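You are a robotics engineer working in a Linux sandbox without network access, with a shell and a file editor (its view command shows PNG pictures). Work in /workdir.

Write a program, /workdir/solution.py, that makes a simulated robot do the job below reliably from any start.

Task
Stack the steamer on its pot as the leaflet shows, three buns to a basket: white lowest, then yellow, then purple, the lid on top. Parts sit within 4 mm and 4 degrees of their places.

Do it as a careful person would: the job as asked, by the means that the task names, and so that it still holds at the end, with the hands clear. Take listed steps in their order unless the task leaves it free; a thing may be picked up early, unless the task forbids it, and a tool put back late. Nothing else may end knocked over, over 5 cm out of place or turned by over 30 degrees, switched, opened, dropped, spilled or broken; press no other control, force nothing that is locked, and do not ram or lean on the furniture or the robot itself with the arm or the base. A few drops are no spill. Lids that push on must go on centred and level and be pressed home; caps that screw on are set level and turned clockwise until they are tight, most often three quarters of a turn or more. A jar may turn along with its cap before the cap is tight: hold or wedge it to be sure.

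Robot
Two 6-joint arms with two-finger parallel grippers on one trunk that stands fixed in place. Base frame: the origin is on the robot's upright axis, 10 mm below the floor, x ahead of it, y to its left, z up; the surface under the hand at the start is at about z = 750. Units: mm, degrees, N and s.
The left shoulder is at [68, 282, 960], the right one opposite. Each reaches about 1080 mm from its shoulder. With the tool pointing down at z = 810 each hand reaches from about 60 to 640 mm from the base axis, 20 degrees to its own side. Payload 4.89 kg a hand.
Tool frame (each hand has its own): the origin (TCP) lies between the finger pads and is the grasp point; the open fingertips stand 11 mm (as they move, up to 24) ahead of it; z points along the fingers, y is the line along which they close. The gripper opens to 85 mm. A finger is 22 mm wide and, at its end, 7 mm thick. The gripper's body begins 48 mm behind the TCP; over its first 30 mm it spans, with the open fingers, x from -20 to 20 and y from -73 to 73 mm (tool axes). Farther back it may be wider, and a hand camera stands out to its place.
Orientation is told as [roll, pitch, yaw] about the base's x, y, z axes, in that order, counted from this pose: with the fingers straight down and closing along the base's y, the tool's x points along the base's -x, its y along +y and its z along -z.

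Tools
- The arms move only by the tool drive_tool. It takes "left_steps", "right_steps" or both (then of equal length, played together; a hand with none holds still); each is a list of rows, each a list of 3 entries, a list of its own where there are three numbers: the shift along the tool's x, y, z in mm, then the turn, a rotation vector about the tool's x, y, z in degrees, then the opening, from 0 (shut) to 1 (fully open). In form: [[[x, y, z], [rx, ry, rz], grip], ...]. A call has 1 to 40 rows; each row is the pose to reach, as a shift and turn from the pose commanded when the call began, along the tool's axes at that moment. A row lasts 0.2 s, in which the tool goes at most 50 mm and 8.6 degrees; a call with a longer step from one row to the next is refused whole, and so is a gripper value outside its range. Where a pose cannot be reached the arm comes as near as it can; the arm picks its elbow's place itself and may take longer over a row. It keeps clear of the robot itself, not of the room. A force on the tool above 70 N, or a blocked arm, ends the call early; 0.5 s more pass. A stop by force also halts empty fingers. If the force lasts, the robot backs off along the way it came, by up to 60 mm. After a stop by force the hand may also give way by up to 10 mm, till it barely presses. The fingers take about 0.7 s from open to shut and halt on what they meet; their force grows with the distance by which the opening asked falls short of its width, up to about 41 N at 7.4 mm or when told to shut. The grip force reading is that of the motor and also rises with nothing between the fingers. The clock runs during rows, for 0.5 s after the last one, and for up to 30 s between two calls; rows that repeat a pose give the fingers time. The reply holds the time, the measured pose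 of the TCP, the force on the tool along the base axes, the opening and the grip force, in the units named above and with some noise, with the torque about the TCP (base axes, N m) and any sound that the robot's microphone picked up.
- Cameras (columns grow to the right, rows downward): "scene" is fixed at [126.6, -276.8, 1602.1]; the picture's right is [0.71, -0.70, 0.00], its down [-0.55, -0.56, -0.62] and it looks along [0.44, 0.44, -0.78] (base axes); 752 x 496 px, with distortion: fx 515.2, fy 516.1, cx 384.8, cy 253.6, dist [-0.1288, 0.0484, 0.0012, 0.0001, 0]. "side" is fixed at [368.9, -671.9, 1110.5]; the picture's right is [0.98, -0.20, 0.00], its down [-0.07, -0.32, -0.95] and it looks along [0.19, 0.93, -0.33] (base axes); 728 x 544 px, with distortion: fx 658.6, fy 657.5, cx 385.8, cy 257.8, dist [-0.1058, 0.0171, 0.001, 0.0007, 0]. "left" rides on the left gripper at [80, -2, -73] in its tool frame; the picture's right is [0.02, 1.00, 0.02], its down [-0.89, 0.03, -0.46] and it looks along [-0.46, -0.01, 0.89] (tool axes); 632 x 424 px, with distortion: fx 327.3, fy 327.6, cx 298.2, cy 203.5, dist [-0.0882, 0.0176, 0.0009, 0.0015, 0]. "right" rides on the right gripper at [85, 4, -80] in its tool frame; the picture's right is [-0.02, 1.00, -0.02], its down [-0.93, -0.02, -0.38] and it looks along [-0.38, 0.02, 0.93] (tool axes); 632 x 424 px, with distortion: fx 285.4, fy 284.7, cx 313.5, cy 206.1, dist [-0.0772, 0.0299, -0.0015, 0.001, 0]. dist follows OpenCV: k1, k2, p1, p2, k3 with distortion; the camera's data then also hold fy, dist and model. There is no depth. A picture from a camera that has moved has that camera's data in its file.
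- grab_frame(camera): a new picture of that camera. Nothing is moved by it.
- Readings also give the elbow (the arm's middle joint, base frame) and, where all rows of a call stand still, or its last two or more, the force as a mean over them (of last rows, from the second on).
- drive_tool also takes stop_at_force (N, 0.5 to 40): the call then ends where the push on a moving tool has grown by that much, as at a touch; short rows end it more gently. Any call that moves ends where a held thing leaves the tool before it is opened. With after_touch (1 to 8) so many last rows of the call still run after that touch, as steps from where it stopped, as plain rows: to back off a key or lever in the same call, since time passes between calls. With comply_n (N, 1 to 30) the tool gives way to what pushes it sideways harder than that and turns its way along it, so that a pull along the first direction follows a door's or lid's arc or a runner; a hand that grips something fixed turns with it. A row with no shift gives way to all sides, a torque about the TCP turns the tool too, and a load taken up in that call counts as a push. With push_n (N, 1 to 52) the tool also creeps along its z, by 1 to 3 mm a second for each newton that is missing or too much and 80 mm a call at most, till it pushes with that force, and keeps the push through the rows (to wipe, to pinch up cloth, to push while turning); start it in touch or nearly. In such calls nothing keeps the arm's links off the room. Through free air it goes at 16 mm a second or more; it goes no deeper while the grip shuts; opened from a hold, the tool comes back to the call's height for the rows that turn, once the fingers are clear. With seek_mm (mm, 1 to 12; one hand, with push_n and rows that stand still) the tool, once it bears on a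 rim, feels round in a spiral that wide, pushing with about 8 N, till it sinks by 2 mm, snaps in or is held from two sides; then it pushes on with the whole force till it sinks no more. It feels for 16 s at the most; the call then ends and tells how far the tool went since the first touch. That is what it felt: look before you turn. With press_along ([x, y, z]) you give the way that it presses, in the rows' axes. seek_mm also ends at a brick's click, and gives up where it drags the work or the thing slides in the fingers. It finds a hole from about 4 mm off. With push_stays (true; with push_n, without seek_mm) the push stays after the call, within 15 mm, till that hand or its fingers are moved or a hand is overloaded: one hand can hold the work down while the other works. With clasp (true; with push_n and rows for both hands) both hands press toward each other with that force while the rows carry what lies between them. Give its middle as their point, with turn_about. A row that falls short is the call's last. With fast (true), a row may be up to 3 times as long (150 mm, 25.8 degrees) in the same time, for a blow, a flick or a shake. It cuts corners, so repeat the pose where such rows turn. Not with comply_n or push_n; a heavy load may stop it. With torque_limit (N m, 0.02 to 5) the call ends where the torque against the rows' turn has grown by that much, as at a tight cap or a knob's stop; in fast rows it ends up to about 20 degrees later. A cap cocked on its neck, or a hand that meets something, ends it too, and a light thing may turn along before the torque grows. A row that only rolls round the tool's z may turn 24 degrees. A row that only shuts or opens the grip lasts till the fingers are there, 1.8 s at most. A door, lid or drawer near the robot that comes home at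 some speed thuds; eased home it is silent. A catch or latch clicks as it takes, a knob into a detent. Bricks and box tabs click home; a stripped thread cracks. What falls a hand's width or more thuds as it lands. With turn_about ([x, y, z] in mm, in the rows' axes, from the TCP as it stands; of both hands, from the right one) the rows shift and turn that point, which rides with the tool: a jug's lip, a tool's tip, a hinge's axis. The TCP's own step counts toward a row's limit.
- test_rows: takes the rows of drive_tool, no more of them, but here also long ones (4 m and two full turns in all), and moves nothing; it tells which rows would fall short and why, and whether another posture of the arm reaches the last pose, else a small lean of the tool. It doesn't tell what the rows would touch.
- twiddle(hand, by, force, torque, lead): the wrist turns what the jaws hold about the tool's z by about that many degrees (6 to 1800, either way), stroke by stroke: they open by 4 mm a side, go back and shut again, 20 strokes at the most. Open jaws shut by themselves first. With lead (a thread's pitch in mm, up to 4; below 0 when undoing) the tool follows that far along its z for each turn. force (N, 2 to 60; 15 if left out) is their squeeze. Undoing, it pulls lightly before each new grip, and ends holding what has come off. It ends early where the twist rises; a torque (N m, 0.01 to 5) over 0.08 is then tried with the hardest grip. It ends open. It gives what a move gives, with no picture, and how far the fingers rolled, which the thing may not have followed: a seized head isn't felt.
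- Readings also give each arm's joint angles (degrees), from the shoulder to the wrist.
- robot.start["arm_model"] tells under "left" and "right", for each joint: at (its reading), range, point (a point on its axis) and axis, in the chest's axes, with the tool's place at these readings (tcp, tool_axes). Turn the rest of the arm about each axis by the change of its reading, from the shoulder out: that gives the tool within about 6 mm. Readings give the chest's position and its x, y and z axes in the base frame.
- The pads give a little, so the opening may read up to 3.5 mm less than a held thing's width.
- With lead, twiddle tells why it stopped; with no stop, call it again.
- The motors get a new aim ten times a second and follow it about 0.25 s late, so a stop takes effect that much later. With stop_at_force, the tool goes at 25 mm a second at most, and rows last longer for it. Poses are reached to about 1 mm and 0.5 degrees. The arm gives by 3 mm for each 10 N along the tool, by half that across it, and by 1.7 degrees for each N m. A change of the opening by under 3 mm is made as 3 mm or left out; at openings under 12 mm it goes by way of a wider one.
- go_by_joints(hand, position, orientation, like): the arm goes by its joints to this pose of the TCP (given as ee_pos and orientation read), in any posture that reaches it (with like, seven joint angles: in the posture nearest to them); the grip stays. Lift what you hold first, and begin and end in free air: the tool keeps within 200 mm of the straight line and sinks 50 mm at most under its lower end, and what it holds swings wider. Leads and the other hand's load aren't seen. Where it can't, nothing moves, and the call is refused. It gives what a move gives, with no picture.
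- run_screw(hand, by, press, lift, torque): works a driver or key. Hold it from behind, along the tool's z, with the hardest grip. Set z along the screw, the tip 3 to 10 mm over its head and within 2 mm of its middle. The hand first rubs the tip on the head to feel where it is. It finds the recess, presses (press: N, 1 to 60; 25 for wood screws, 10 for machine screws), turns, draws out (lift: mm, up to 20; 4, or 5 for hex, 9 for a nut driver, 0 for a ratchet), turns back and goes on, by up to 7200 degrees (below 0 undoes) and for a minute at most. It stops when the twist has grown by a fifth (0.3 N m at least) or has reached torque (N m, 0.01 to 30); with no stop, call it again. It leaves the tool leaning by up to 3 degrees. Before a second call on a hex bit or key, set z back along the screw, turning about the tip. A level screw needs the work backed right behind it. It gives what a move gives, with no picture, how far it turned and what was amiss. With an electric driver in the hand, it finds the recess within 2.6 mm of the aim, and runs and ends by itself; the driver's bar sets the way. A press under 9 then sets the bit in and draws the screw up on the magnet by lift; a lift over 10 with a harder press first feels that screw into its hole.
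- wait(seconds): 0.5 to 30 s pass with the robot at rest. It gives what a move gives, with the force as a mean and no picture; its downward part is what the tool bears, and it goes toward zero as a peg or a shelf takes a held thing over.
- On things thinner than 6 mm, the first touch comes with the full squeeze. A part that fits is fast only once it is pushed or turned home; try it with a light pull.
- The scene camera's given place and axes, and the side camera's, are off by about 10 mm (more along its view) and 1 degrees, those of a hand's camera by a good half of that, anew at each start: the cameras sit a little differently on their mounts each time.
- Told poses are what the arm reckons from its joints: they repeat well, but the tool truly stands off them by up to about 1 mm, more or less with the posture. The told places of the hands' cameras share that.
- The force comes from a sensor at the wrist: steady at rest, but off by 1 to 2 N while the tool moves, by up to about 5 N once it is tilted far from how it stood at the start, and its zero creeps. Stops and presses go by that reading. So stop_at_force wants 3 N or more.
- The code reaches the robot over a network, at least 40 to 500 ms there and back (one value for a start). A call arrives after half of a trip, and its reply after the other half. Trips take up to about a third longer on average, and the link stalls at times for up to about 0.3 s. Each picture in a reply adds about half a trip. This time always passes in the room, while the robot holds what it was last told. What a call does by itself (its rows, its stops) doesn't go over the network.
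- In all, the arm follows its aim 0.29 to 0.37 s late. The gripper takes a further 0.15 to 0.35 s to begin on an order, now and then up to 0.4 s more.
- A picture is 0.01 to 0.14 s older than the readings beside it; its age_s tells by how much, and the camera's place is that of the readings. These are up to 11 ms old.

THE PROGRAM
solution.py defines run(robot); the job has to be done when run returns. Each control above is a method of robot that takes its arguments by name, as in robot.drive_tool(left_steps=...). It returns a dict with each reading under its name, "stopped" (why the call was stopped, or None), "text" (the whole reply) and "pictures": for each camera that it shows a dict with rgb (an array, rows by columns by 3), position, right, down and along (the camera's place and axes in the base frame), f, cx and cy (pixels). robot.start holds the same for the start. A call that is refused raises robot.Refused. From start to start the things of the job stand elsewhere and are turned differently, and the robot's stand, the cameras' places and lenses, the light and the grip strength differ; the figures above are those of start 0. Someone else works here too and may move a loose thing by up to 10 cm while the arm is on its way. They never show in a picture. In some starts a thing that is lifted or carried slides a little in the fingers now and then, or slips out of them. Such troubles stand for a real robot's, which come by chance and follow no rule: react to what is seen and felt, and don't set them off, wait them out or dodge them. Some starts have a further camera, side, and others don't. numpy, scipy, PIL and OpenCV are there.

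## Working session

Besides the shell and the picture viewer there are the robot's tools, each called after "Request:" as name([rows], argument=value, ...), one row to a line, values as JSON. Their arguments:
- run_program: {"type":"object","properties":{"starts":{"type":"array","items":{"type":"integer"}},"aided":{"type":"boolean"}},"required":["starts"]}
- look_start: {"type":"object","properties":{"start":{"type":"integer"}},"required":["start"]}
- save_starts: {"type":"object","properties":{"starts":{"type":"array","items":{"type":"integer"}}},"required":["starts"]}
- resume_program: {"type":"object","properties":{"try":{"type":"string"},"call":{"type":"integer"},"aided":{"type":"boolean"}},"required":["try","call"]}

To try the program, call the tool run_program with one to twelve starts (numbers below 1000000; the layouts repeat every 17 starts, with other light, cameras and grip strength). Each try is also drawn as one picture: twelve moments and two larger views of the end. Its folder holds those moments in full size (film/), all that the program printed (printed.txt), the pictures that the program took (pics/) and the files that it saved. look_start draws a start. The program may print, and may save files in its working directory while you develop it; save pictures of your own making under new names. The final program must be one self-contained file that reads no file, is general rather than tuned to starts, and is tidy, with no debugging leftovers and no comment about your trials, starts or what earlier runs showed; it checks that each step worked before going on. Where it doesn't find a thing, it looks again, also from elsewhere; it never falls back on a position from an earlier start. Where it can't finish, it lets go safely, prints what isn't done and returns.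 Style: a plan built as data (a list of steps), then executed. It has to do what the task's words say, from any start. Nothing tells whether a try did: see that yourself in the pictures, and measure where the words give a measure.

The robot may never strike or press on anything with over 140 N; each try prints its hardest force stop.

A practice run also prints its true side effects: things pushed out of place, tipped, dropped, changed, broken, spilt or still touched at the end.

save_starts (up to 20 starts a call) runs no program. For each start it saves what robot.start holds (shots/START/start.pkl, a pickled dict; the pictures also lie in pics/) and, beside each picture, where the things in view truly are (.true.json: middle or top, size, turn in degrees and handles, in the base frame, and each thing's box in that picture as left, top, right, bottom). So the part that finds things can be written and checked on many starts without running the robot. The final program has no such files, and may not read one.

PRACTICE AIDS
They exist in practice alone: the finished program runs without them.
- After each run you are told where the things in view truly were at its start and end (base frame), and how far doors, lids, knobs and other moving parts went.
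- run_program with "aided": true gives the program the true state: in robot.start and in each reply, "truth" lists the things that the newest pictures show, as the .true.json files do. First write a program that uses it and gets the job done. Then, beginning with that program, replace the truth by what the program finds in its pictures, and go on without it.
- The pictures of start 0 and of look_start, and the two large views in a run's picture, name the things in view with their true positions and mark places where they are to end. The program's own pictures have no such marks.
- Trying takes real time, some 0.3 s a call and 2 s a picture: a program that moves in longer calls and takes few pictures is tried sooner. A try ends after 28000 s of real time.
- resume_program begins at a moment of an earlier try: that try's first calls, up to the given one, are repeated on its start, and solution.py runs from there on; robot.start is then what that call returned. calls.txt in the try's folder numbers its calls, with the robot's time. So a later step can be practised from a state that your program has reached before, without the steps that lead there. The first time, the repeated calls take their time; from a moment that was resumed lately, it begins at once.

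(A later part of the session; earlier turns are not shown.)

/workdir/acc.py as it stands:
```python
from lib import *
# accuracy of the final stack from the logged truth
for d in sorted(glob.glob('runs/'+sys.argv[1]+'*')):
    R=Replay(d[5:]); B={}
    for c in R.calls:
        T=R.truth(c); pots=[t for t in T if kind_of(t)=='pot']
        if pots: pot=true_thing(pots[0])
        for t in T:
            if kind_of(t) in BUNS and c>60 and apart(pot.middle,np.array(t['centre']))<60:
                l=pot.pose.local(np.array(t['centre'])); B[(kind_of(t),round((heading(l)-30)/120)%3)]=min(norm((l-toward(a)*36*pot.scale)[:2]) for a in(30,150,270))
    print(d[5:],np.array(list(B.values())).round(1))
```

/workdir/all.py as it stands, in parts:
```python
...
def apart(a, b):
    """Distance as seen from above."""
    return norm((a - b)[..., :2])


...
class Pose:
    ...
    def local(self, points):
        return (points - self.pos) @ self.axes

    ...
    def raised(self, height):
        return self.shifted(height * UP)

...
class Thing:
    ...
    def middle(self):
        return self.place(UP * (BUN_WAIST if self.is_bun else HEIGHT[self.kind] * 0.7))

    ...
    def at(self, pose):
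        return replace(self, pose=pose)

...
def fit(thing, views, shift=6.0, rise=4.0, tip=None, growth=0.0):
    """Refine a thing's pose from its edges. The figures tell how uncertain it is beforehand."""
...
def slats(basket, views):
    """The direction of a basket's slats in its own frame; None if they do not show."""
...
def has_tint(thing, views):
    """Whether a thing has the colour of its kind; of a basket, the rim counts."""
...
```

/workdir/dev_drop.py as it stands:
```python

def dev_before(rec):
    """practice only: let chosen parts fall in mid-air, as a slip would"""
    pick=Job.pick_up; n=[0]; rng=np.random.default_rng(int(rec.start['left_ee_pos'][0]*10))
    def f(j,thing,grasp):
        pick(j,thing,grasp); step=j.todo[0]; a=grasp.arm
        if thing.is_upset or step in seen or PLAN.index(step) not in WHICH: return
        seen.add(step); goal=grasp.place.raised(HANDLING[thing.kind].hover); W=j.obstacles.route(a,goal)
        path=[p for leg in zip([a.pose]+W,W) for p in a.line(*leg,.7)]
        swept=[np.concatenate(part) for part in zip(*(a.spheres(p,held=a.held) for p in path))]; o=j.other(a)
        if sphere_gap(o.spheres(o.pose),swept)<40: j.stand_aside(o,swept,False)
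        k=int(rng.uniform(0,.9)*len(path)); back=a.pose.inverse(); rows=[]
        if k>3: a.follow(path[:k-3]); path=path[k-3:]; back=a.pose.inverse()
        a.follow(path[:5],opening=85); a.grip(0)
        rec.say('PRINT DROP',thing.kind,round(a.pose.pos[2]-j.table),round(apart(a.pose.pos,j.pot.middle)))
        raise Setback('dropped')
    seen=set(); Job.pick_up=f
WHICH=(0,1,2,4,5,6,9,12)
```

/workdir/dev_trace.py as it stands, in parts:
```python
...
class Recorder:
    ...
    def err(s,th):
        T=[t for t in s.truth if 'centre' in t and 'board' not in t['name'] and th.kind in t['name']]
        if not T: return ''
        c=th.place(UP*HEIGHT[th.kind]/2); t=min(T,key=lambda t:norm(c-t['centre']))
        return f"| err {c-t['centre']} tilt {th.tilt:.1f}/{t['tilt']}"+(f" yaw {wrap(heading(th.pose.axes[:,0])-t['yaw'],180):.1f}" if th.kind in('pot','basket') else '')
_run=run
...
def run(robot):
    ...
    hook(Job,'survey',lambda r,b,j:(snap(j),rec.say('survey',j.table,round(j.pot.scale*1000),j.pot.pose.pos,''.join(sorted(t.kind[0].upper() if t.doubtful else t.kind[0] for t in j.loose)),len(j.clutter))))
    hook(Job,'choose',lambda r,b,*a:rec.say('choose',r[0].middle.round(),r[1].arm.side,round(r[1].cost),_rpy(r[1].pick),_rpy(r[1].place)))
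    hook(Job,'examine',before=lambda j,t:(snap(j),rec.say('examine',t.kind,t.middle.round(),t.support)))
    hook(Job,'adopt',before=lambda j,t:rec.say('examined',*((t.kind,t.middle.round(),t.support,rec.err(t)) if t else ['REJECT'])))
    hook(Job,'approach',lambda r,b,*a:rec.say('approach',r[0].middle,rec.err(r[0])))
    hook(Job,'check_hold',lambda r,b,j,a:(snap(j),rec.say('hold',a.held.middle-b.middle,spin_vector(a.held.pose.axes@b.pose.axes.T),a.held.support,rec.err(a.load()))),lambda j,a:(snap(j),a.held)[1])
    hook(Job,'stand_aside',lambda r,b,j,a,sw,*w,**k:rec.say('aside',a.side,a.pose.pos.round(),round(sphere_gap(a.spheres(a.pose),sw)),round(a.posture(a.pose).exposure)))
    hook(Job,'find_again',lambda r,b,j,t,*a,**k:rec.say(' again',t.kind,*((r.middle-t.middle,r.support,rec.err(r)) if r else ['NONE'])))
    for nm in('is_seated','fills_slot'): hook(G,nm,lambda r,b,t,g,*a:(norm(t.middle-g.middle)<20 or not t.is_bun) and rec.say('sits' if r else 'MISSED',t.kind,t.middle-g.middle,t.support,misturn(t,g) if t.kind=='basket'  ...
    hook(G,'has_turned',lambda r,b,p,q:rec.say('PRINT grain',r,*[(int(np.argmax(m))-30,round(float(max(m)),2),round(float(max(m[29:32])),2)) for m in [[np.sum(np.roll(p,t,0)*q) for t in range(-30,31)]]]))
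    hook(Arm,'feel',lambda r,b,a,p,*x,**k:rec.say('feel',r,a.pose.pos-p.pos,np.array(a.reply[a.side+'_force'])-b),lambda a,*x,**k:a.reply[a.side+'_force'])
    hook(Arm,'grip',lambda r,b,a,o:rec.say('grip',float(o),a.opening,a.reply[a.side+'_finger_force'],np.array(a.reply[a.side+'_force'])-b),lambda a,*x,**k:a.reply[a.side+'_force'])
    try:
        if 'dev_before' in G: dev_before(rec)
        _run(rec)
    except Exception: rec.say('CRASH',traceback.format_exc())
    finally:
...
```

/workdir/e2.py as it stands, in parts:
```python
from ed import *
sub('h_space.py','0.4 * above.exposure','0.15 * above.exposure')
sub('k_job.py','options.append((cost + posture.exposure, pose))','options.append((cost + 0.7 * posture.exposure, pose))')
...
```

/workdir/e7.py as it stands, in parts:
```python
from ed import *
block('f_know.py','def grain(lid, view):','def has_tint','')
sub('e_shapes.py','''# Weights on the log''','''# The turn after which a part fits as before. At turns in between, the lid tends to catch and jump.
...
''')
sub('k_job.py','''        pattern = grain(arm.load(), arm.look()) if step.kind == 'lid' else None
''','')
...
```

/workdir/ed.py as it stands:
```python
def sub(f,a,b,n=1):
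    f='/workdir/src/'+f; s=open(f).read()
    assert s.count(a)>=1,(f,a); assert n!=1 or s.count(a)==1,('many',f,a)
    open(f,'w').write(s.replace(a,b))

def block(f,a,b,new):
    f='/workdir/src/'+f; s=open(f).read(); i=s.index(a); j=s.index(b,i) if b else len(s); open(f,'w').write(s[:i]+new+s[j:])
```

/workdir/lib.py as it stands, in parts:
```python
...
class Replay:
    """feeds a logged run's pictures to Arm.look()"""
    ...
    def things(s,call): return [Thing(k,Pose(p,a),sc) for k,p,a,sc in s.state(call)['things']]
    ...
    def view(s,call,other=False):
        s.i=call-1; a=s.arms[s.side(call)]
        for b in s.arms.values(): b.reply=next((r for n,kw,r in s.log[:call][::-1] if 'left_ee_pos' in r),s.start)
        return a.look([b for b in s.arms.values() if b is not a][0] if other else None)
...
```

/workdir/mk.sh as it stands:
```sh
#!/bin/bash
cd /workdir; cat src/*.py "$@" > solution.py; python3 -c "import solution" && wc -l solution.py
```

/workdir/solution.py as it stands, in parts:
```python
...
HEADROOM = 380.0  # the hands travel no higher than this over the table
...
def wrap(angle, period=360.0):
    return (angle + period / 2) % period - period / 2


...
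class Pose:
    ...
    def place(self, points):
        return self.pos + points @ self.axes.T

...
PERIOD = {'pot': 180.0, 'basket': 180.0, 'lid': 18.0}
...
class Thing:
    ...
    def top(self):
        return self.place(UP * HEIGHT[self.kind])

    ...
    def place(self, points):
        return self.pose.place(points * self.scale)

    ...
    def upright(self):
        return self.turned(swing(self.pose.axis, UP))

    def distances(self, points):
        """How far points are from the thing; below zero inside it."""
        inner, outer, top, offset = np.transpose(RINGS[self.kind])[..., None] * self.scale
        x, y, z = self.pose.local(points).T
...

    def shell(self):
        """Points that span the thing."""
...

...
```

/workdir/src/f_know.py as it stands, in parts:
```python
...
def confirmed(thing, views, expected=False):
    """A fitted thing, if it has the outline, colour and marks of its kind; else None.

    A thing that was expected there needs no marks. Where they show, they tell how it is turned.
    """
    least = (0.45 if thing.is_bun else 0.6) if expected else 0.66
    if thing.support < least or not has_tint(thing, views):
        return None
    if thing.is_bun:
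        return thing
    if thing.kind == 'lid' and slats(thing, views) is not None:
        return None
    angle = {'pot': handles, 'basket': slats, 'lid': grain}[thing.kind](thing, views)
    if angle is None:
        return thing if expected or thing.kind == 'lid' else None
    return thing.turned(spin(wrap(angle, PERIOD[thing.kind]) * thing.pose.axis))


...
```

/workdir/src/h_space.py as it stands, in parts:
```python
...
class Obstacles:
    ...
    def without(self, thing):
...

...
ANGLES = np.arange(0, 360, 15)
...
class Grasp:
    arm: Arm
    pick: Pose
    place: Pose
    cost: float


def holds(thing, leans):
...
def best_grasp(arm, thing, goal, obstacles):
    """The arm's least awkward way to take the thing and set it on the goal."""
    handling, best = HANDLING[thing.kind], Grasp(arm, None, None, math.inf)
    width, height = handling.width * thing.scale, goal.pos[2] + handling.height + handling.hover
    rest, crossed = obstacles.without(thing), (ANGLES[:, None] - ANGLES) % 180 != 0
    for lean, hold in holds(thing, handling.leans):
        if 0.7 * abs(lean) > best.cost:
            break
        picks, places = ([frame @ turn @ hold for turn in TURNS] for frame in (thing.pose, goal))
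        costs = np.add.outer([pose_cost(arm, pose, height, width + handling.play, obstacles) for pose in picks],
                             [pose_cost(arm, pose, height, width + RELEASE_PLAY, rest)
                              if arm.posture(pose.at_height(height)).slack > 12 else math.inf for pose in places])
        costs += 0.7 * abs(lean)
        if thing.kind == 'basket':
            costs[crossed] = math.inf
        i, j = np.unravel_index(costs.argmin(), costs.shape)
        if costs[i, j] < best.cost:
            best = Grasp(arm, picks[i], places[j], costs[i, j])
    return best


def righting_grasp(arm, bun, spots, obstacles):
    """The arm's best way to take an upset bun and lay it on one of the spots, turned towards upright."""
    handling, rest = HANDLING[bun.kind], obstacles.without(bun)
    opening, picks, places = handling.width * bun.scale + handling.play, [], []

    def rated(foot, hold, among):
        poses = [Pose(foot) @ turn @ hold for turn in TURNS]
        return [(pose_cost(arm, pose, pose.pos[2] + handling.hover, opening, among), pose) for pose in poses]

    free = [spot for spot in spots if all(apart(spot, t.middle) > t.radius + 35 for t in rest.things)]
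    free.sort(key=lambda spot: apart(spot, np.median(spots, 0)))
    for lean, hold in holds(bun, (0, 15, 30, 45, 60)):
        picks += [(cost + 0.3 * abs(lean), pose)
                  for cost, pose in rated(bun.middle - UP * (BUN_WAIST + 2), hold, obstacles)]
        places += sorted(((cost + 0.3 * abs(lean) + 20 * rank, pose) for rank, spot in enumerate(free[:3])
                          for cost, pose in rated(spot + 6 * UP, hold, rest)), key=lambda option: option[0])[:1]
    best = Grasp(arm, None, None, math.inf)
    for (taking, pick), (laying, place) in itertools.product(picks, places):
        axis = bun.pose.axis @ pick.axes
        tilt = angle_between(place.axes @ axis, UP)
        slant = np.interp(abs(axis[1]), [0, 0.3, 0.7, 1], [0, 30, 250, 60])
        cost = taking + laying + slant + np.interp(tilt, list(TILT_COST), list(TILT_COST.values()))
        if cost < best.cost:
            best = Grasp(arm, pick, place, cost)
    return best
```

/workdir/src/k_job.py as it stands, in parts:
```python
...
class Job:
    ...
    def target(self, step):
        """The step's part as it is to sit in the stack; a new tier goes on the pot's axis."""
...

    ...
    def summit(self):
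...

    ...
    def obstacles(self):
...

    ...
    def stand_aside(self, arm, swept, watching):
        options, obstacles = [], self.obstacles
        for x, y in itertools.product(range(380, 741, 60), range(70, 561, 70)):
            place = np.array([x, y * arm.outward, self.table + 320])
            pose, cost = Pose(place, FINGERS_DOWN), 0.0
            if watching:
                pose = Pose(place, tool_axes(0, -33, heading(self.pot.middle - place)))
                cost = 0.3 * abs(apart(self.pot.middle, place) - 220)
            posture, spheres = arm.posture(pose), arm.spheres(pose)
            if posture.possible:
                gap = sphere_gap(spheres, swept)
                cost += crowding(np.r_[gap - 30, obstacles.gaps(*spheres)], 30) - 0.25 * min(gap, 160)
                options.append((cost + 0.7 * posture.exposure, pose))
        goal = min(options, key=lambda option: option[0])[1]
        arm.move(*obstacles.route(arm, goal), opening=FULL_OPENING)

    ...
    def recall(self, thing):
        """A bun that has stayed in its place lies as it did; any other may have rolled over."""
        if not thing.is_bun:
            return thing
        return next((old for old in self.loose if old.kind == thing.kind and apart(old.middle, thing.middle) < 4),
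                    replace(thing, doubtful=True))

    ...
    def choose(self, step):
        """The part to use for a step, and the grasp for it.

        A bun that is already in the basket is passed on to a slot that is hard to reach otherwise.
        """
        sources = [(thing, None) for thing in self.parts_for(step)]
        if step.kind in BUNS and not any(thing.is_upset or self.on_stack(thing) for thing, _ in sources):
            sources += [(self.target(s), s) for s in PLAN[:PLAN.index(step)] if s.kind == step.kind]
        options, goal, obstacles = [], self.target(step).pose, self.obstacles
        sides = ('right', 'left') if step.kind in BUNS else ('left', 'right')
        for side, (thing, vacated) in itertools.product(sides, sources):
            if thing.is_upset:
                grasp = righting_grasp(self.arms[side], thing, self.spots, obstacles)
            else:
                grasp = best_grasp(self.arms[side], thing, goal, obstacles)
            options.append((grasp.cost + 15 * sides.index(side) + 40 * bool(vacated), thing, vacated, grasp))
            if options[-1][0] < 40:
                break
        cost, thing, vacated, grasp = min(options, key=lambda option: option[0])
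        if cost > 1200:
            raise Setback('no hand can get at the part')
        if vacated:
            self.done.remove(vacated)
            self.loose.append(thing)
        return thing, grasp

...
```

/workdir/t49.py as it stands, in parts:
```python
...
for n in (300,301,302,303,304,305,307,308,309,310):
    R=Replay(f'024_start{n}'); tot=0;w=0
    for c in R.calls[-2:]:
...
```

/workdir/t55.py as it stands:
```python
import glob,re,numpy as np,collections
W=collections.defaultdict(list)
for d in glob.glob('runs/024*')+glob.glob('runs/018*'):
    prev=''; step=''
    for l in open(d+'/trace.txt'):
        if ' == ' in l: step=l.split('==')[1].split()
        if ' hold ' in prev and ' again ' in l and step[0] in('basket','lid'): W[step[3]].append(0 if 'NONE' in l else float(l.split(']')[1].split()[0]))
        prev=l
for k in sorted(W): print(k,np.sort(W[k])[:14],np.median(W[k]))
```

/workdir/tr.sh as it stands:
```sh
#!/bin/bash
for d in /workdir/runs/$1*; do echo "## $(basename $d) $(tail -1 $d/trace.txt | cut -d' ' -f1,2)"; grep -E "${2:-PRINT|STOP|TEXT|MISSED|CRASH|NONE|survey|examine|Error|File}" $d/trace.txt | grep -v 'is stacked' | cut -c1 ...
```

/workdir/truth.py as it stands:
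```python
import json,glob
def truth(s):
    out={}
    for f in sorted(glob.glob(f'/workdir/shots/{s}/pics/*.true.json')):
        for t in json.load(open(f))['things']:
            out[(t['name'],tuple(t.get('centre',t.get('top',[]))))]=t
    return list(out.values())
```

```bash
cd /workdir && cat > t57.py <<'EOF'
from lib import *
for d in sorted(glob.glob('runs/0*')):
    if not os.path.exists(d+'/log.pkl') or not os.path.exists(d+'/states.pkl'): continue
    R=Replay(d[5:]); t0=0
    for i,(n,kw,r) in enumerate(R.log):
        if n!='drive_tool': continue
        h='left' if 'left_steps' in kw else 'right'; rows=kw[h+'_steps']
        if len(rows)==3 and rows[0][0]==[0,0,0] and rows[0][2]==0: t0=r['time_s']; p0=np.array(r[h+'_ee_pos']); w=r[h+'_opening']
        if r['stopped'] and 'left the tool' in r['stopped']:
            p=np.array(r[h+'_ee_pos']); print(d[5:],'w',w,'dt',round(r['time_s']-t0,1),'moved',(p-p0).round(),'from pot',round(apart(p,R.things(i)[0].middle)))
EOF
python3 t57.py
```

```text
009_start4 w 41.7 dt 4.1 moved [ -1.  -0. 247.] from pot 400Traceback (most recent call last):
  File "/workdir/t57.py", line 4, in <module>
    R=Replay(d[5:]); t0=0
  File "/workdir/lib.py", line 36, in __init__
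    s.arms={h:Arm(s,h) for h in('left','right')}
              ~~~^^^^^
  File "/workdir/all.py", line 775, in __init__
    view = View(robot.start['pictures'].get(side) or self.picture())
                                                     ~~~~~~~~~~~~^^
  File "/workdir/all.py", line 795, in picture
    return self.robot.grab_frame(camera=self.side)['pictures'][self.side]
           ~~~~~~~~~~~~~~~~~~~~~^^^^^^^^^^^^^^^^^^
  File "/workdir/lib.py", line 50, in grab_frame
    p=s.log[s.i][2]['pictures'][camera]
            ^^^
AttributeError: 'Replay' object has no attribute 'i'
```

```bash
cd /workdir && sed -i 's/^    R=Replay(d\[5:\]); t0=0/    try: R=Replay(d[5:]); t0=0\n    except Exception: continue/' t57.py && python3 t57.py 2>&1 | tail -20
```

```text
009_start4 w 41.7 dt 4.1 moved [ -1.  -0. 247.] from pot 400
014_start105 w 27.7 dt 8.3 moved [  44. -154.  111.] from pot 220
014_start111 w 40.3 dt 4.8 moved [ 22. 130.  75.] from pot 237
018_start214 w 11.5 dt 1.5 moved [-0.  1. 60.] from pot 75
018_start214 w 42.8 dt 2.0 moved [ 0. -0. 74.] from pot 352
024_start300 w 25.5 dt 9.2 moved [ -52. -168.  184.] from pot 205
024_start301 w 25.6 dt 9.3 moved [  42. -183.  207.] from pot 205
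024_start302 w 28.1 dt 1.7 moved [-0. -0. 55.] from pot 424
024_start304 w 43.5 dt 1.7 moved [ 0.  0. 67.] from pot 291
```

```bash
cd /workdir && cat > e8.py <<'EOF'
from ed import *
sub('h_space.py','''    place: Pose
    cost: float
''','''    place: Pose
    cost: float
    aside: bool = False  # the place is on the table, not on the stack
''')
sub('h_space.py','''    rest, crossed = obstacles.without(thing), (ANGLES[:, None] - ANGLES) % 180 != 0
''','''    rest = obstacles.without(thing)
''')
sub('h_space.py','''        if thing.kind == 'basket':
            costs[crossed] = math.inf
''','''        if not thing.is_bun:
            costs[abs(wrap(ANGLES[:, None] - ANGLES, PERIOD[thing.kind])) > 4] = math.inf
''')
sub('h_space.py','''"""The arm's best way to take an upset bun and lay it on one of the spots, turned towards upright."""''','''"""The arm's best way to take a bun and lay it on one of the spots, turned towards upright."""''')
sub('h_space.py','''    free = [spot for spot in spots if all(apart(spot, t.middle) > t.radius + 35 for t in rest.things)]
    free.sort(key=lambda spot: apart(spot, np.median(spots, 0)))
''','''    room = np.min([apart(spots, thing.middle) - thing.radius for thing in rest.things], 0)
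    free = spots[np.argsort(apart(spots, np.median(spots, 0)) + np.interp(room, [30, 35, 100], [2000, 200, 0]))]
''')
sub('h_space.py','best = Grasp(arm, pick, place, cost)','best = Grasp(arm, pick, place, cost, aside=True)')
sub('k_job.py','''        A bun that is already in the basket is passed on to a slot that is hard to reach otherwise.
''','''        A bun that is already in the basket is passed on to a slot that is hard to reach otherwise.
        One that lies upset, or whose slot another one blocks, is laid aside first.
''')
sub('k_job.py','options, goal, obstacles = [], self.target(step).pose, self.obstacles','''options, goal, obstacles = [], self.target(step), self.obstacles
        blocking = {t for t in self.loose if t.is_bun and goal.is_bun and goal.distances(t.shell()).min() < 4}''')
sub('k_job.py','''            if thing.is_upset:
                grasp = righting''','''            if thing.is_upset or blocking - {thing}:
                grasp = righting''')
sub('k_job.py','''thing, goal, obstacles)
            options.append((grasp.cost + 15 * sides.index(side) + 40 * bool(vacated), thing, vacated, grasp))
            if options[-1][0] < 40:
''','''thing, goal.pose, obstacles)
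            cost = grasp.cost + 15 * sides.index(side) + 40 * bool(vacated) + 150 * bool(blocking - {thing})
            options.append((cost, thing, vacated, grasp))
            if cost < 40:
''')
sub('k_job.py','''        if thing.is_upset:
            self.lay_aside''','''        if grasp.aside:
            self.lay_aside''')
sub('k_job.py','''            if watching:
                pose = Pose(place, tool_axes''','''            if watching:
                place[2] = np.clip(self.summit.top[2] + 160, place[2], self.table + HEADROOM)
                pose = Pose(place, tool_axes''')
EOF
python3 e8.py; sed -i '/has_turned/d' dev_trace.py; sed -i "s/if th.kind in('pot','basket') else '')/if not th.is_bun else '')/; s/-t\['yaw'\],180)/-t['yaw'],PERIOD[th.kind])/; s/misturn(t,g) if t.kind=='basket' else ''/misturn(t,g) if not t.is_bun else ''/" dev_trace.py; ./mk.sh; python3 lint.py solution.py; ./mk.sh dev_trace.py; awk '$1>=290 && $1<=372' runs/024_start310/trace.txt | grep -E 'lid|survey|choose' | cut -c1-140
```

```text
1611 solution.py
undefined set()
unused {'__init__', '__matmul__', '__str__'}
long []
1669 solution.py
297 624s ==  lid on tier 4 0.00
297 624s choose [1121.  385.  798.] left 49 [ -1. -54.   1.] [ -0. -55.  -9.]
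299 629s  again lid NONE
299 629s PRINT lid on tier 4: the part is no longer where it was
328 669s  again lid NONE
328 669s survey 749.29 1005 [817.8 144.3 749.7] l 457
332 678s ==  lid on tier 4 0.00
332 678s choose [1122.  385.  797.] left 61 [ -2. -49.   1.] [ -0. -48.  -9.]
334 683s  again lid NONE
334 683s PRINT lid on tier 4: the part is no longer where it was
363 720s  again lid NONE
363 720s survey 749.29 1005 [817.8 144.3 749.7] l 491
367 729s ==  lid on tier 4 0.00
367 729s choose [1121.  385.  797.] left 60 [ -2. -55.   2.] [ -0. -55.  -9.]
369 734s  again lid [ 2.6  1.4 -0.1] 0.86 | err [-0.4 -1.1  0.1] tilt 0.5/0
```

```bash
cd /workdir && cat > t58.py <<'EOF'
from t52 import *
import lib
R=Replay('024_start310'); lib.peak_turn=lambda s,l:round(float(s.max()),2)
for c in (299,334,369):
    v=R.view(c); lid=[x for x in R.things(c) if x.kind=='lid'][0]; f=fit(lid,[v],4,3); print(c,f.support,has_tint(f,[v]),slats(f,[v]),f.pose.local(v.pos))
print(np.sort([slats(fit(replace(th,scale=s),[v],2,2,2.5),[v]) for n,c,tg,v,th,tilt,p,s in D])[-10:])
print([(n,tg) for n,c,tg,v,th,tilt,p,s in D if not has_tint(th,[v])])
EOF
python3 t58.py
```

```text
299 0.8208955223880597 True 0.33 [-125.7    2.    85.5]
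334 0.8266666666666667 True 0.23 [-126.7     1.88   95.23]
369 0.8153846153846154 True 0.18 [-125.24    1.72   84.03]
[0.12 0.12 0.12 0.12 0.12 0.15 0.15 0.16 0.16 0.19]
[]
```

```bash
cd /workdir && python3 - <<'EOF'
from ed import *
sub('f_know.py',"if thing.kind == 'lid' and slats(thing, views) is not None:","if thing.kind == 'lid' and not expected and slats(thing, views) is not None:")
EOF
cat > t59.py <<'EOF'
from lib import *
# false lids / false extra tiers on the real stack, from overview pictures
o=[]
for n in (300,302,305,308,310,311):
    R=Replay(f'024_start{n}')
    for l in open(R.dir+'/trace.txt'):
        if '==  lid' in l or '==  basket on tier 3' in l:
            c=int(l.split()[0]); V=[R.view(k) for k in [k for k in R.calls if k<=c][-2:]]; B=max([t for t in R.things(c) if t.kind=='basket'],key=lambda t:t.middle[2])
            g=replace(B,kind=l.split()[3]).at(B.pose.raised(52*B.scale)); f=fit(g,V,4,3); o.append(f'{g.kind[0]}{f.support:.2f}/{(f.middle-g.middle)[2]:.0f}')
print(*o)
EOF
python3 t59.py; ./mk.sh dev_trace.py
```

```text
b0.25/-2 l0.34/-8 l0.37/-7 b0.22/-7 l0.31/-8 l0.31/-7 b0.18/-5 l0.24/-4 b0.25/-0 l0.34/-5 b0.23/-1 l0.29/-7 l0.28/-7 l0.29/-6 b0.14/-2 l0.21/-8 b0.12/-4 b0.13/-3 b0.15/-6 b0.13/-6 b0.11/-2 b0.11/-3 b0.11/-1 b0.11/-5 b0.16/-4 b0.15/-7 b0.15/-5 b0.16/-5 b0.15/-6 b0.14/-6 b0.12/-3
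1669 solution.py
```

Request:
run_program(starts=[306,311,312,313,314,315,316,327], aided=true)

```text
start 306: the program ran to its end; ended at 708 s after 379 calls; force stops 0; side effects: none; picture: runs/027_start306/film.png
truly, at the start (base frame, mm): steamer pot middle [571.0, 146.0, 787.0], turned -108.0 degrees; bamboo steamer basket middle [743.0, 553.0, 787.0], turned 101.0 degrees; frozen white bun middle [602.0, -69.0, 772.0], turned -79.0 degrees; frozen white bun middle [609.0, -171.0, 772.0], turned -3.0 degrees; frozen white bun middle [582.0, 22.0, 772.0], turned 179.0 degrees; bamboo steamer basket middle [485.0, 524.0, 786.0], turned -159.0 degrees; frozen yellow bun middle [485.0, -64.0, 768.0], turned -52.0 degrees; frozen yellow bun middle [701.0, -79.0, 772.0], turned 97.0 degrees; frozen yellow bun middle [695.0, -176.0, 772.0], turned -27.0 degrees; bamboo steamer basket middle [734.0, 367.0, 787.0], turned 15.0 degrees; frozen purple bun middle [483.0, -202.0, 765.0], turned -72.0 degrees; frozen purple bun middle [529.0, 18.0, 772.0], turned 35.0 degrees; frozen purple bun middle [711.0, 20.0, 772.0], turned -91.0 degrees; bamboo steamer lid middle [554.0, 364.0, 785.0], turned -143.0 degrees; tea towel middle [664.0, -332.0, 774.0], its own corners [[639.0, -256.0, 751.0], [594.0, -329.0, 761.0], [715.0, -391.0, 773.0], [662.0, -386.0, 819.0]], 15% lying open; green bun board middle [619.0, -78.0, 754.0], turned -97.0 degrees
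truly, at the end (base frame, mm): steamer pot middle [571.0, 146.0, 787.0], turned -108.0 degrees; bamboo steamer basket middle [570.0, 145.0, 943.0], turned 72.0 degrees; frozen white bun middle [577.0, 113.0, 845.0], turned 17.0 degrees; frozen white bun middle [538.0, 156.0, 845.0], turned -50.0 degrees; frozen white bun middle [596.0, 168.0, 845.0], turned 72.0 degrees; bamboo steamer basket middle [570.0, 146.0, 894.0], turned -108.0 degrees; frozen yellow bun middle [594.0, 167.0, 894.0], turned 5.0 degrees; frozen yellow bun middle [538.0, 157.0, 894.0], turned 64.0 degrees; frozen yellow bun middle [577.0, 113.0, 894.0], turned 60.0 degrees; bamboo steamer basket middle [570.0, 146.0, 845.0], turned 72.0 degrees; frozen purple bun middle [577.0, 112.0, 943.0], turned -15.0 degrees; frozen purple bun middle [595.0, 168.0, 943.0], turned 48.0 degrees; frozen purple bun middle [537.0, 156.0, 943.0], turned -79.0 degrees; bamboo steamer lid middle [570.0, 146.0, 990.0], turned -144.0 degrees; bun steamer leaflet middle [864.0, 22.0, 883.0], turned -92.0 degrees; green bun board middle [619.0, -78.0, 754.0], turned -97.0 degrees

start 311: the program ran to its end; ended at 729 s after 331 calls; force stops 0; side effects: none; picture: runs/027_start311/film.png
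truly, at the start (base frame, mm): steamer pot middle [622.0, 191.0, 776.0], turned -88.0 degrees; bamboo steamer basket middle [606.0, 372.0, 774.0], turned 13.0 degrees; frozen white bun middle [428.0, -12.0, 751.0], turned -85.0 degrees; frozen white bun middle [602.0, -71.0, 760.0], turned 37.0 degrees; frozen white bun middle [586.0, -154.0, 760.0], turned 158.0 degrees; bamboo steamer basket middle [498.0, 530.0, 774.0], turned 80.0 degrees; frozen yellow bun middle [766.0, 70.0, 760.0], turned -141.0 degrees; frozen yellow bun middle [655.0, -158.0, 760.0], turned 160.0 degrees; frozen yellow bun middle [724.0, -141.0, 760.0], turned 139.0 degrees; bamboo steamer basket middle [789.0, 411.0, 774.0], turned -8.0 degrees; frozen purple bun middle [735.0, -83.0, 760.0], turned -84.0 degrees; frozen purple bun middle [664.0, -40.0, 760.0], turned 159.0 degrees; frozen purple bun middle [703.0, 56.0, 760.0], turned 114.0 degrees; bamboo steamer lid middle [739.0, 609.0, 772.0], turned -134.0 degrees; green bun board middle [668.0, -55.0, 738.0], turned -90.0 degrees; tea towel middle [740.0, -292.0, 758.0], its own corners [[710.0, -217.0, 735.0], [670.0, -294.0, 745.0], [795.0, -346.0, 756.0], [742.0, -346.0, 803.0]], 15% lying open
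truly, at the end (base frame, mm): steamer pot middle [622.0, 191.0, 776.0], turned -88.0 degrees; bamboo steamer basket middle [622.0, 190.0, 842.0], turned -89.0 degrees; frozen white bun middle [584.0, 188.0, 842.0], turned -113.0 degrees; frozen white bun middle [640.0, 225.0, 842.0], turned 84.0 degrees; frozen white bun middle [642.0, 157.0, 842.0], turned -50.0 degrees; bamboo steamer basket middle [621.0, 190.0, 954.0], turned 92.0 degrees; frozen yellow bun middle [641.0, 225.0, 898.0], turned -109.0 degrees; frozen yellow bun middle [642.0, 159.0, 898.0], turned -47.0 degrees; frozen yellow bun middle [583.0, 190.0, 898.0], turned 97.0 degrees; bamboo steamer basket middle [622.0, 191.0, 898.0], turned -88.0 degrees; frozen purple bun middle [642.0, 157.0, 954.0], turned 38.0 degrees; frozen purple bun middle [582.0, 190.0, 954.0], turned 146.0 degrees; frozen purple bun middle [639.0, 225.0, 954.0], turned 116.0 degrees; bamboo steamer lid middle [621.0, 190.0, 1008.0], turned -105.0 degrees; green bun board middle [668.0, -55.0, 738.0], turned -90.0 degrees; bun steamer leaflet middle [938.0, 76.0, 866.0], turned -90.0 degrees

start 312: the program ran to its end; ended at 628 s after 330 calls; force stops 0; side effects: none; picture: runs/027_start312/film.png
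truly, at the start (base frame, mm): steamer pot middle [654.0, 19.0, 785.0], turned -114.0 degrees; bamboo steamer basket middle [870.0, 394.0, 785.0], turned 101.0 degrees; frozen white bun middle [565.0, -102.0, 771.0], turned 19.0 degrees; frozen white bun middle [772.0, -144.0, 771.0], turned -52.0 degrees; frozen white bun middle [634.0, -143.0, 771.0], turned -144.0 degrees; bamboo steamer basket middle [690.0, 415.0, 785.0], turned 38.0 degrees; frozen yellow bun middle [645.0, -216.0, 771.0], turned -49.0 degrees; frozen yellow bun middle [751.0, -220.0, 771.0], turned 31.0 degrees; frozen yellow bun middle [544.0, -245.0, 771.0], turned 34.0 degrees; bamboo steamer basket middle [872.0, 213.0, 785.0], turned -21.0 degrees; frozen purple bun middle [529.0, -307.0, 771.0], turned 119.0 degrees; frozen purple bun middle [730.0, -299.0, 771.0], turned -133.0 degrees; frozen purple bun middle [632.0, -301.0, 771.0], turned -31.0 degrees; bamboo steamer lid middle [676.0, 234.0, 783.0], turned 125.0 degrees; tea towel middle [669.0, -462.0, 771.0], its own corners [[656.0, -382.0, 747.0], [600.0, -448.0, 758.0], [711.0, -527.0, 769.0], [659.0, -515.0, 815.0]], 15% lying open; green bun board middle [652.0, -203.0, 750.0], turned -96.0 degrees
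truly, at the end (base frame, mm): steamer pot middle [654.0, 19.0, 785.0], turned -114.0 degrees; bamboo steamer basket middle [654.0, 19.0, 950.0], turned 66.0 degrees; frozen white bun middle [684.0, 41.0, 846.0], turned 40.0 degrees; frozen white bun middle [659.0, -16.0, 846.0], turned 29.0 degrees; frozen white bun middle [623.0, 34.0, 846.0], turned -167.0 degrees; bamboo steamer basket middle [654.0, 19.0, 898.0], turned 66.0 degrees; frozen yellow bun middle [620.0, 33.0, 898.0], turned -72.0 degrees; frozen yellow bun middle [683.0, 41.0, 898.0], turned 66.0 degrees; frozen yellow bun middle [657.0, -17.0, 898.0], turned 70.0 degrees; bamboo steamer basket middle [655.0, 19.0, 846.0], turned -114.0 degrees; frozen purple bun middle [658.0, -17.0, 950.0], turned 169.0 degrees; frozen purple bun middle [682.0, 40.0, 950.0], turned -52.0 degrees; frozen purple bun middle [621.0, 33.0, 950.0], turned -26.0 degrees; bamboo steamer lid middle [653.0, 19.0, 1000.0], turned 101.0 degrees; bun steamer leaflet middle [946.0, -132.0, 879.0], turned -102.0 degrees; green bun board middle [652.0, -203.0, 750.0], turned -96.0 degrees

start 313: the program ran to its end; ended at 823 s after 331 calls; force stops 0; side effects: none; picture: runs/027_start313/film.png
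truly, at the start (base frame, mm): steamer pot middle [632.0, 116.0, 786.0], turned -78.0 degrees; bamboo steamer basket middle [602.0, 323.0, 784.0], turned -139.0 degrees; frozen white bun middle [603.0, -46.0, 768.0], turned -161.0 degrees; frozen white bun middle [774.0, -81.0, 768.0], turned 1.0 degrees; frozen white bun middle [738.0, -139.0, 768.0], turned -15.0 degrees; bamboo steamer basket middle [622.0, 522.0, 784.0], turned -80.0 degrees; frozen yellow bun middle [677.0, -25.0, 768.0], turned -40.0 degrees; frozen yellow bun middle [672.0, -115.0, 768.0], turned -116.0 degrees; frozen yellow bun middle [749.0, -228.0, 768.0], turned -121.0 degrees; bamboo steamer basket middle [781.0, 314.0, 784.0], turned -25.0 degrees; frozen purple bun middle [548.0, -203.0, 768.0], turned 39.0 degrees; frozen purple bun middle [535.0, -93.0, 768.0], turned 33.0 degrees; frozen purple bun middle [651.0, -203.0, 768.0], turned -133.0 degrees; bamboo steamer lid middle [797.0, 492.0, 782.0], turned -95.0 degrees; tea towel middle [694.0, -369.0, 768.0], its own corners [[671.0, -292.0, 745.0], [625.0, -364.0, 755.0], [745.0, -428.0, 766.0], [692.0, -423.0, 813.0]], 15% lying open; green bun board middle [654.0, -131.0, 748.0], turned -95.0 degrees
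truly, at the end (base frame, mm): steamer pot middle [632.0, 116.0, 786.0], turned -78.0 degrees; bamboo steamer basket middle [632.0, 116.0, 851.0], turned 101.0 degrees; frozen white bun middle [645.0, 153.0, 851.0], turned 91.0 degrees; frozen white bun middle [595.0, 108.0, 851.0], turned -93.0 degrees; frozen white bun middle [658.0, 88.0, 851.0], turned 132.0 degrees; bamboo steamer basket middle [632.0, 116.0, 962.0], turned -78.0 degrees; frozen yellow bun middle [644.0, 153.0, 907.0], turned -133.0 degrees; frozen yellow bun middle [594.0, 108.0, 907.0], turned -120.0 degrees; frozen yellow bun middle [658.0, 87.0, 907.0], turned 26.0 degrees; bamboo steamer basket middle [632.0, 116.0, 907.0], turned -78.0 degrees; frozen purple bun middle [657.0, 87.0, 962.0], turned 112.0 degrees; frozen purple bun middle [643.0, 153.0, 962.0], turned -91.0 degrees; frozen purple bun middle [594.0, 108.0, 962.0], turned -136.0 degrees; bamboo steamer lid middle [632.0, 116.0, 1016.0], turned -149.0 degrees; bun steamer leaflet middle [931.0, -1.0, 876.0], turned -95.0 degrees; green bun board middle [654.0, -131.0, 748.0], turned -95.0 degrees

start 314: the program ran to its end; ended at 741 s after 351 calls; force stops 0; side effects: none; picture: runs/027_start314/film.png
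truly, at the start (base frame, mm): steamer pot middle [687.0, 87.0, 782.0], turned -113.0 degrees; bamboo steamer basket middle [682.0, 314.0, 780.0], turned -100.0 degrees; frozen white bun middle [519.0, -67.0, 762.0], turned 63.0 degrees; frozen white bun middle [549.0, -219.0, 766.0], turned -88.0 degrees; frozen white bun middle [517.0, -169.0, 766.0], turned 64.0 degrees; bamboo steamer basket middle [678.0, 499.0, 780.0], turned -53.0 degrees; frozen yellow bun middle [712.0, -228.0, 766.0], turned -88.0 degrees; frozen yellow bun middle [766.0, -142.0, 766.0], turned 48.0 degrees; frozen yellow bun middle [629.0, -253.0, 766.0], turned 34.0 degrees; bamboo steamer basket middle [847.0, 269.0, 780.0], turned -35.0 degrees; frozen purple bun middle [640.0, -186.0, 766.0], turned -104.0 degrees; frozen purple bun middle [613.0, -42.0, 766.0], turned -42.0 degrees; frozen purple bun middle [766.0, -65.0, 766.0], turned 80.0 degrees; bamboo steamer lid middle [872.0, 455.0, 778.0], turned 121.0 degrees; green bun board middle [648.0, -152.0, 745.0], turned -103.0 degrees; tea towel middle [664.0, -399.0, 766.0], its own corners [[652.0, -319.0, 742.0], [596.0, -385.0, 753.0], [706.0, -464.0, 764.0], [654.0, -452.0, 810.0]], 15% lying open
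truly, at the end (base frame, mm): steamer pot middle [687.0, 87.0, 782.0], turned -113.0 degrees; bamboo steamer basket middle [687.0, 86.0, 847.0], turned -113.0 degrees; frozen white bun middle [717.0, 109.0, 847.0], turned 63.0 degrees; frozen white bun middle [692.0, 50.0, 847.0], turned -52.0 degrees; frozen white bun middle [652.0, 102.0, 847.0], turned -50.0 degrees; bamboo steamer basket middle [687.0, 87.0, 956.0], turned -113.0 degrees; frozen yellow bun middle [651.0, 101.0, 901.0], turned -112.0 degrees; frozen yellow bun middle [716.0, 109.0, 901.0], turned 70.0 degrees; frozen yellow bun middle [690.0, 49.0, 901.0], turned 71.0 degrees; bamboo steamer basket middle [686.0, 86.0, 901.0], turned -114.0 degrees; frozen purple bun middle [691.0, 49.0, 956.0], turned -22.0 degrees; frozen purple bun middle [718.0, 110.0, 956.0], turned -36.0 degrees; frozen purple bun middle [652.0, 102.0, 956.0], turned 85.0 degrees; bamboo steamer lid middle [687.0, 87.0, 1009.0], turned 85.0 degrees; bun steamer leaflet middle [945.0, -79.0, 874.0], turned -103.0 degrees; green bun board middle [648.0, -152.0, 745.0], turned -103.0 degrees

start 315: the program ran to its end; ended at 747 s after 367 calls; force stops 0; side effects: none; picture: runs/027_start315/film.png
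truly, at the start (base frame, mm): steamer pot middle [773.0, 93.0, 780.0], turned -117.0 degrees; bamboo steamer basket middle [908.0, 448.0, 780.0], turned 87.0 degrees; frozen white bun middle [725.0, -94.0, 766.0], turned 121.0 degrees; frozen white bun middle [705.0, -185.0, 766.0], turned -152.0 degrees; frozen white bun middle [827.0, -187.0, 766.0], turned 6.0 degrees; bamboo steamer basket middle [719.0, 496.0, 777.0], turned 134.0 degrees; frozen yellow bun middle [685.0, -270.0, 766.0], turned -88.0 degrees; frozen yellow bun middle [653.0, -87.0, 766.0], turned 50.0 degrees; frozen yellow bun middle [840.0, -309.0, 758.0], turned -176.0 degrees; bamboo steamer basket middle [774.0, 284.0, 780.0], turned -14.0 degrees; frozen purple bun middle [598.0, -252.0, 766.0], turned -9.0 degrees; frozen purple bun middle [637.0, -140.0, 766.0], turned 120.0 degrees; frozen purple bun middle [890.0, -92.0, 758.0], turned -174.0 degrees; bamboo steamer lid middle [939.0, 271.0, 778.0], turned 12.0 degrees; green bun board middle [724.0, -172.0, 747.0], turned -104.0 degrees; tea towel middle [740.0, -430.0, 767.0], its own corners [[729.0, -350.0, 744.0], [672.0, -414.0, 754.0], [780.0, -496.0, 766.0], [728.0, -482.0, 812.0]], 15% lying open
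truly, at the end (base frame, mm): steamer pot middle [773.0, 93.0, 780.0], turned -117.0 degrees; bamboo steamer basket middle [772.0, 91.0, 889.0], turned 63.0 degrees; frozen white bun middle [802.0, 112.0, 839.0], turned 154.0 degrees; frozen white bun middle [742.0, 108.0, 839.0], turned 120.0 degrees; frozen white bun middle [774.0, 59.0, 839.0], turned 99.0 degrees; bamboo steamer basket middle [773.0, 92.0, 939.0], turned 63.0 degrees; frozen yellow bun middle [774.0, 56.0, 889.0], turned -85.0 degrees; frozen yellow bun middle [741.0, 107.0, 889.0], turned 158.0 degrees; frozen yellow bun middle [802.0, 111.0, 889.0], turned -128.0 degrees; bamboo steamer basket middle [772.0, 92.0, 839.0], turned -117.0 degrees; frozen purple bun middle [776.0, 58.0, 939.0], turned 39.0 degrees; frozen purple bun middle [743.0, 107.0, 939.0], turned -162.0 degrees; frozen purple bun middle [801.0, 110.0, 939.0], turned -156.0 degrees; bamboo steamer lid middle [774.0, 92.0, 987.0], turned 8.0 degrees; green bun board middle [724.0, -172.0, 747.0], turned -104.0 degrees; bun steamer leaflet middle [1034.0, -106.0, 876.0], turned -105.0 degrees

start 316: the program ran to its end; ended at 774 s after 381 calls; force stops 0; side effects: none; picture: runs/027_start316/film.png
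truly, at the start (base frame, mm): steamer pot middle [636.0, 125.0, 786.0], turned -90.0 degrees; bamboo steamer basket middle [773.0, 541.0, 785.0], turned -148.0 degrees; frozen white bun middle [438.0, -48.0, 763.0], turned -82.0 degrees; frozen white bun middle [740.0, -68.0, 771.0], turned -92.0 degrees; frozen white bun middle [522.0, -154.0, 771.0], turned 23.0 degrees; bamboo steamer basket middle [509.0, 542.0, 783.0], turned 105.0 degrees; frozen yellow bun middle [507.0, -101.0, 771.0], turned -63.0 degrees; frozen yellow bun middle [682.0, -223.0, 771.0], turned -1.0 degrees; frozen yellow bun middle [612.0, -167.0, 771.0], turned -115.0 degrees; bamboo steamer basket middle [799.0, 329.0, 785.0], turned -15.0 degrees; frozen purple bun middle [662.0, -17.0, 771.0], turned -10.0 degrees; frozen purple bun middle [503.0, -249.0, 768.0], turned -161.0 degrees; frozen purple bun middle [711.0, -139.0, 771.0], turned 72.0 degrees; bamboo steamer lid middle [607.0, 336.0, 783.0], turned -122.0 degrees; green basket board middle [696.0, 418.0, 751.0], turned -85.0 degrees; tea towel middle [661.0, -361.0, 771.0], its own corners [[640.0, -283.0, 747.0], [592.0, -354.0, 758.0], [709.0, -422.0, 769.0], [657.0, -415.0, 815.0]], 15% lying open
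truly, at the end (base frame, mm): steamer pot middle [636.0, 125.0, 786.0], turned -90.0 degrees; bamboo steamer basket middle [636.0, 125.0, 953.0], turned -90.0 degrees; frozen white bun middle [654.0, 94.0, 848.0], turned -16.0 degrees; frozen white bun middle [655.0, 157.0, 848.0], turned 74.0 degrees; frozen white bun middle [600.0, 125.0, 848.0], turned -51.0 degrees; bamboo steamer basket middle [636.0, 125.0, 901.0], turned 90.0 degrees; frozen yellow bun middle [654.0, 157.0, 901.0], turned 163.0 degrees; frozen yellow bun middle [655.0, 93.0, 901.0], turned 120.0 degrees; frozen yellow bun middle [599.0, 125.0, 901.0], turned -130.0 degrees; bamboo steamer basket middle [636.0, 125.0, 848.0], turned -89.0 degrees; frozen purple bun middle [655.0, 156.0, 953.0], turned -113.0 degrees; frozen purple bun middle [653.0, 95.0, 953.0], turned -81.0 degrees; frozen purple bun middle [600.0, 125.0, 953.0], turned 58.0 degrees; bamboo steamer lid middle [636.0, 124.0, 1004.0], turned -108.0 degrees; bun steamer leaflet middle [911.0, -2.0, 879.0], turned -97.0 degrees; green bun board middle [621.0, -118.0, 751.0], turned -96.0 degrees

start 327: the program ran to its end; ended at 808 s after 320 calls; force stops 0; side effects: none; picture: runs/027_start327/film.png
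truly, at the start (base frame, mm): steamer pot middle [818.0, 145.0, 788.0], turned -144.0 degrees; bamboo steamer basket middle [865.0, 309.0, 788.0], turned 15.0 degrees; frozen white bun middle [517.0, 95.0, 765.0], turned 158.0 degrees; frozen white bun middle [555.0, -174.0, 769.0], turned 160.0 degrees; frozen white bun middle [773.0, -88.0, 773.0], turned -174.0 degrees; bamboo steamer basket middle [924.0, 510.0, 788.0], turned -139.0 degrees; frozen yellow bun middle [717.0, -143.0, 773.0], turned -75.0 degrees; frozen yellow bun middle [719.0, -18.0, 773.0], turned -13.0 degrees; frozen yellow bun middle [673.0, -201.0, 773.0], turned 9.0 degrees; bamboo steamer basket middle [1020.0, 222.0, 788.0], turned -56.0 degrees; frozen purple bun middle [511.0, -109.0, 769.0], turned 161.0 degrees; frozen purple bun middle [693.0, -86.0, 773.0], turned 16.0 degrees; frozen purple bun middle [630.0, -55.0, 773.0], turned 178.0 degrees; bamboo steamer lid middle [1124.0, 387.0, 786.0], turned -111.0 degrees; tea towel middle [589.0, -310.0, 773.0], its own corners [[610.0, -232.0, 750.0], [533.0, -270.0, 760.0], [601.0, -387.0, 772.0], [559.0, -355.0, 818.0]], 15% lying open; green bun board middle [681.0, -102.0, 753.0], turned -127.0 degrees
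truly, at the end (base frame, mm): steamer pot middle [818.0, 145.0, 788.0], turned -144.0 degrees; bamboo steamer basket middle [818.0, 146.0, 849.0], turned 36.0 degrees; frozen white bun middle [798.0, 175.0, 849.0], turned 118.0 degrees; frozen white bun middle [803.0, 112.0, 849.0], turned -72.0 degrees; frozen white bun middle [853.0, 150.0, 849.0], turned -67.0 degrees; bamboo steamer basket middle [818.0, 146.0, 954.0], turned -144.0 degrees; frozen yellow bun middle [797.0, 175.0, 902.0], turned 156.0 degrees; frozen yellow bun middle [854.0, 148.0, 902.0], turned -158.0 degrees; frozen yellow bun middle [802.0, 112.0, 902.0], turned 16.0 degrees; bamboo steamer basket middle [817.0, 145.0, 902.0], turned -145.0 degrees; frozen purple bun middle [799.0, 174.0, 954.0], turned 156.0 degrees; frozen purple bun middle [854.0, 149.0, 954.0], turned -143.0 degrees; frozen purple bun middle [802.0, 112.0, 954.0], turned -150.0 degrees; bamboo steamer lid middle [818.0, 146.0, 1004.0], turned -141.0 degrees; bun steamer leaflet middle [976.0, -122.0, 882.0], turned -127.0 degrees; green bun board middle [681.0, -102.0, 753.0], turned -127.0 degrees
```

```bash
cd /workdir && cp -r src src_bak4; ./tr.sh 027 'PRINT|STOP|TEXT|MISSED|CRASH|NONE' 130 12; python3 acc.py 027; sed -i "s/glob.glob('runs\/024\*')+glob.glob('runs\/018\*')/glob.glob('runs\/027*')/" t55.py; python3 t55.py
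```

```text
## 027_start306 379 708s
104 186s PRINT white bun in basket 1: the fingers closed to 0 mm
133 220s  again basket NONE
168 300s  again yellow NONE
## 027_start311 331 729s
266 585s  again purple NONE
## 027_start312 330 628s
## 027_start313 331 823s
## 027_start314 351 741s
99 197s MISSED white [-3.5  2.5  1.2] 0.88  | err [-0.3 -0.4 -0.9] tilt 0.0/0
## 027_start315 367 747s
## 027_start316 381 774s
106 206s PRINT white bun in basket 1: the fingers closed to 0 mm
135 242s  again basket NONE
## 027_start327 320 808s
027_start306 [0.9 0.8 1.1 2.9 0.8 1.1 1.5 1.7 1.3]
027_start311 [0.4 1.9 1.2 0.8 0.4 1.2 1.3 1.2 1.2]
027_start312 [1.2 1.9 1.5 0.8 1.3 0.8 1.1 0.7 0.3]
027_start313 [1.1 0.7 0.7 0.3 0.3 0.4 1.  0.3 0.9]
027_start314 [0.9 0.2 0.8 1.5 1.4 1.7 0.7 0.2 0.7]
027_start315 [0.2 0.7 1.  0.8 2.1 2.6 2.1 1.9 1.3]
027_start316 [0.9 0.5 0.6 0.5 0.5 0.9 1.  0.5 2. ]
027_start327 [1.6 1.5 0.3 0.8 0.8 1.3 0.2 2.3 1.3]
1 [0.89 0.91 0.93 0.94 0.94 0.97 0.98 0.98] 0.94
2 [0.79 0.79 0.82 0.84 0.85 0.88 0.9  0.93] 0.845
3 [0.67 0.69 0.72 0.74 0.76 0.81 0.84 0.85] 0.75
4 [0.65 0.68 0.72 0.78 0.8  0.82 0.82 0.83] 0.79
```

```bash
cd /workdir && sed -i 's/if thing.is_upset or step in seen/if grasp.aside or step in seen/' dev_drop.py && ./mk.sh dev_trace.py dev_drop.py
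```

```text
1687 solution.py
```

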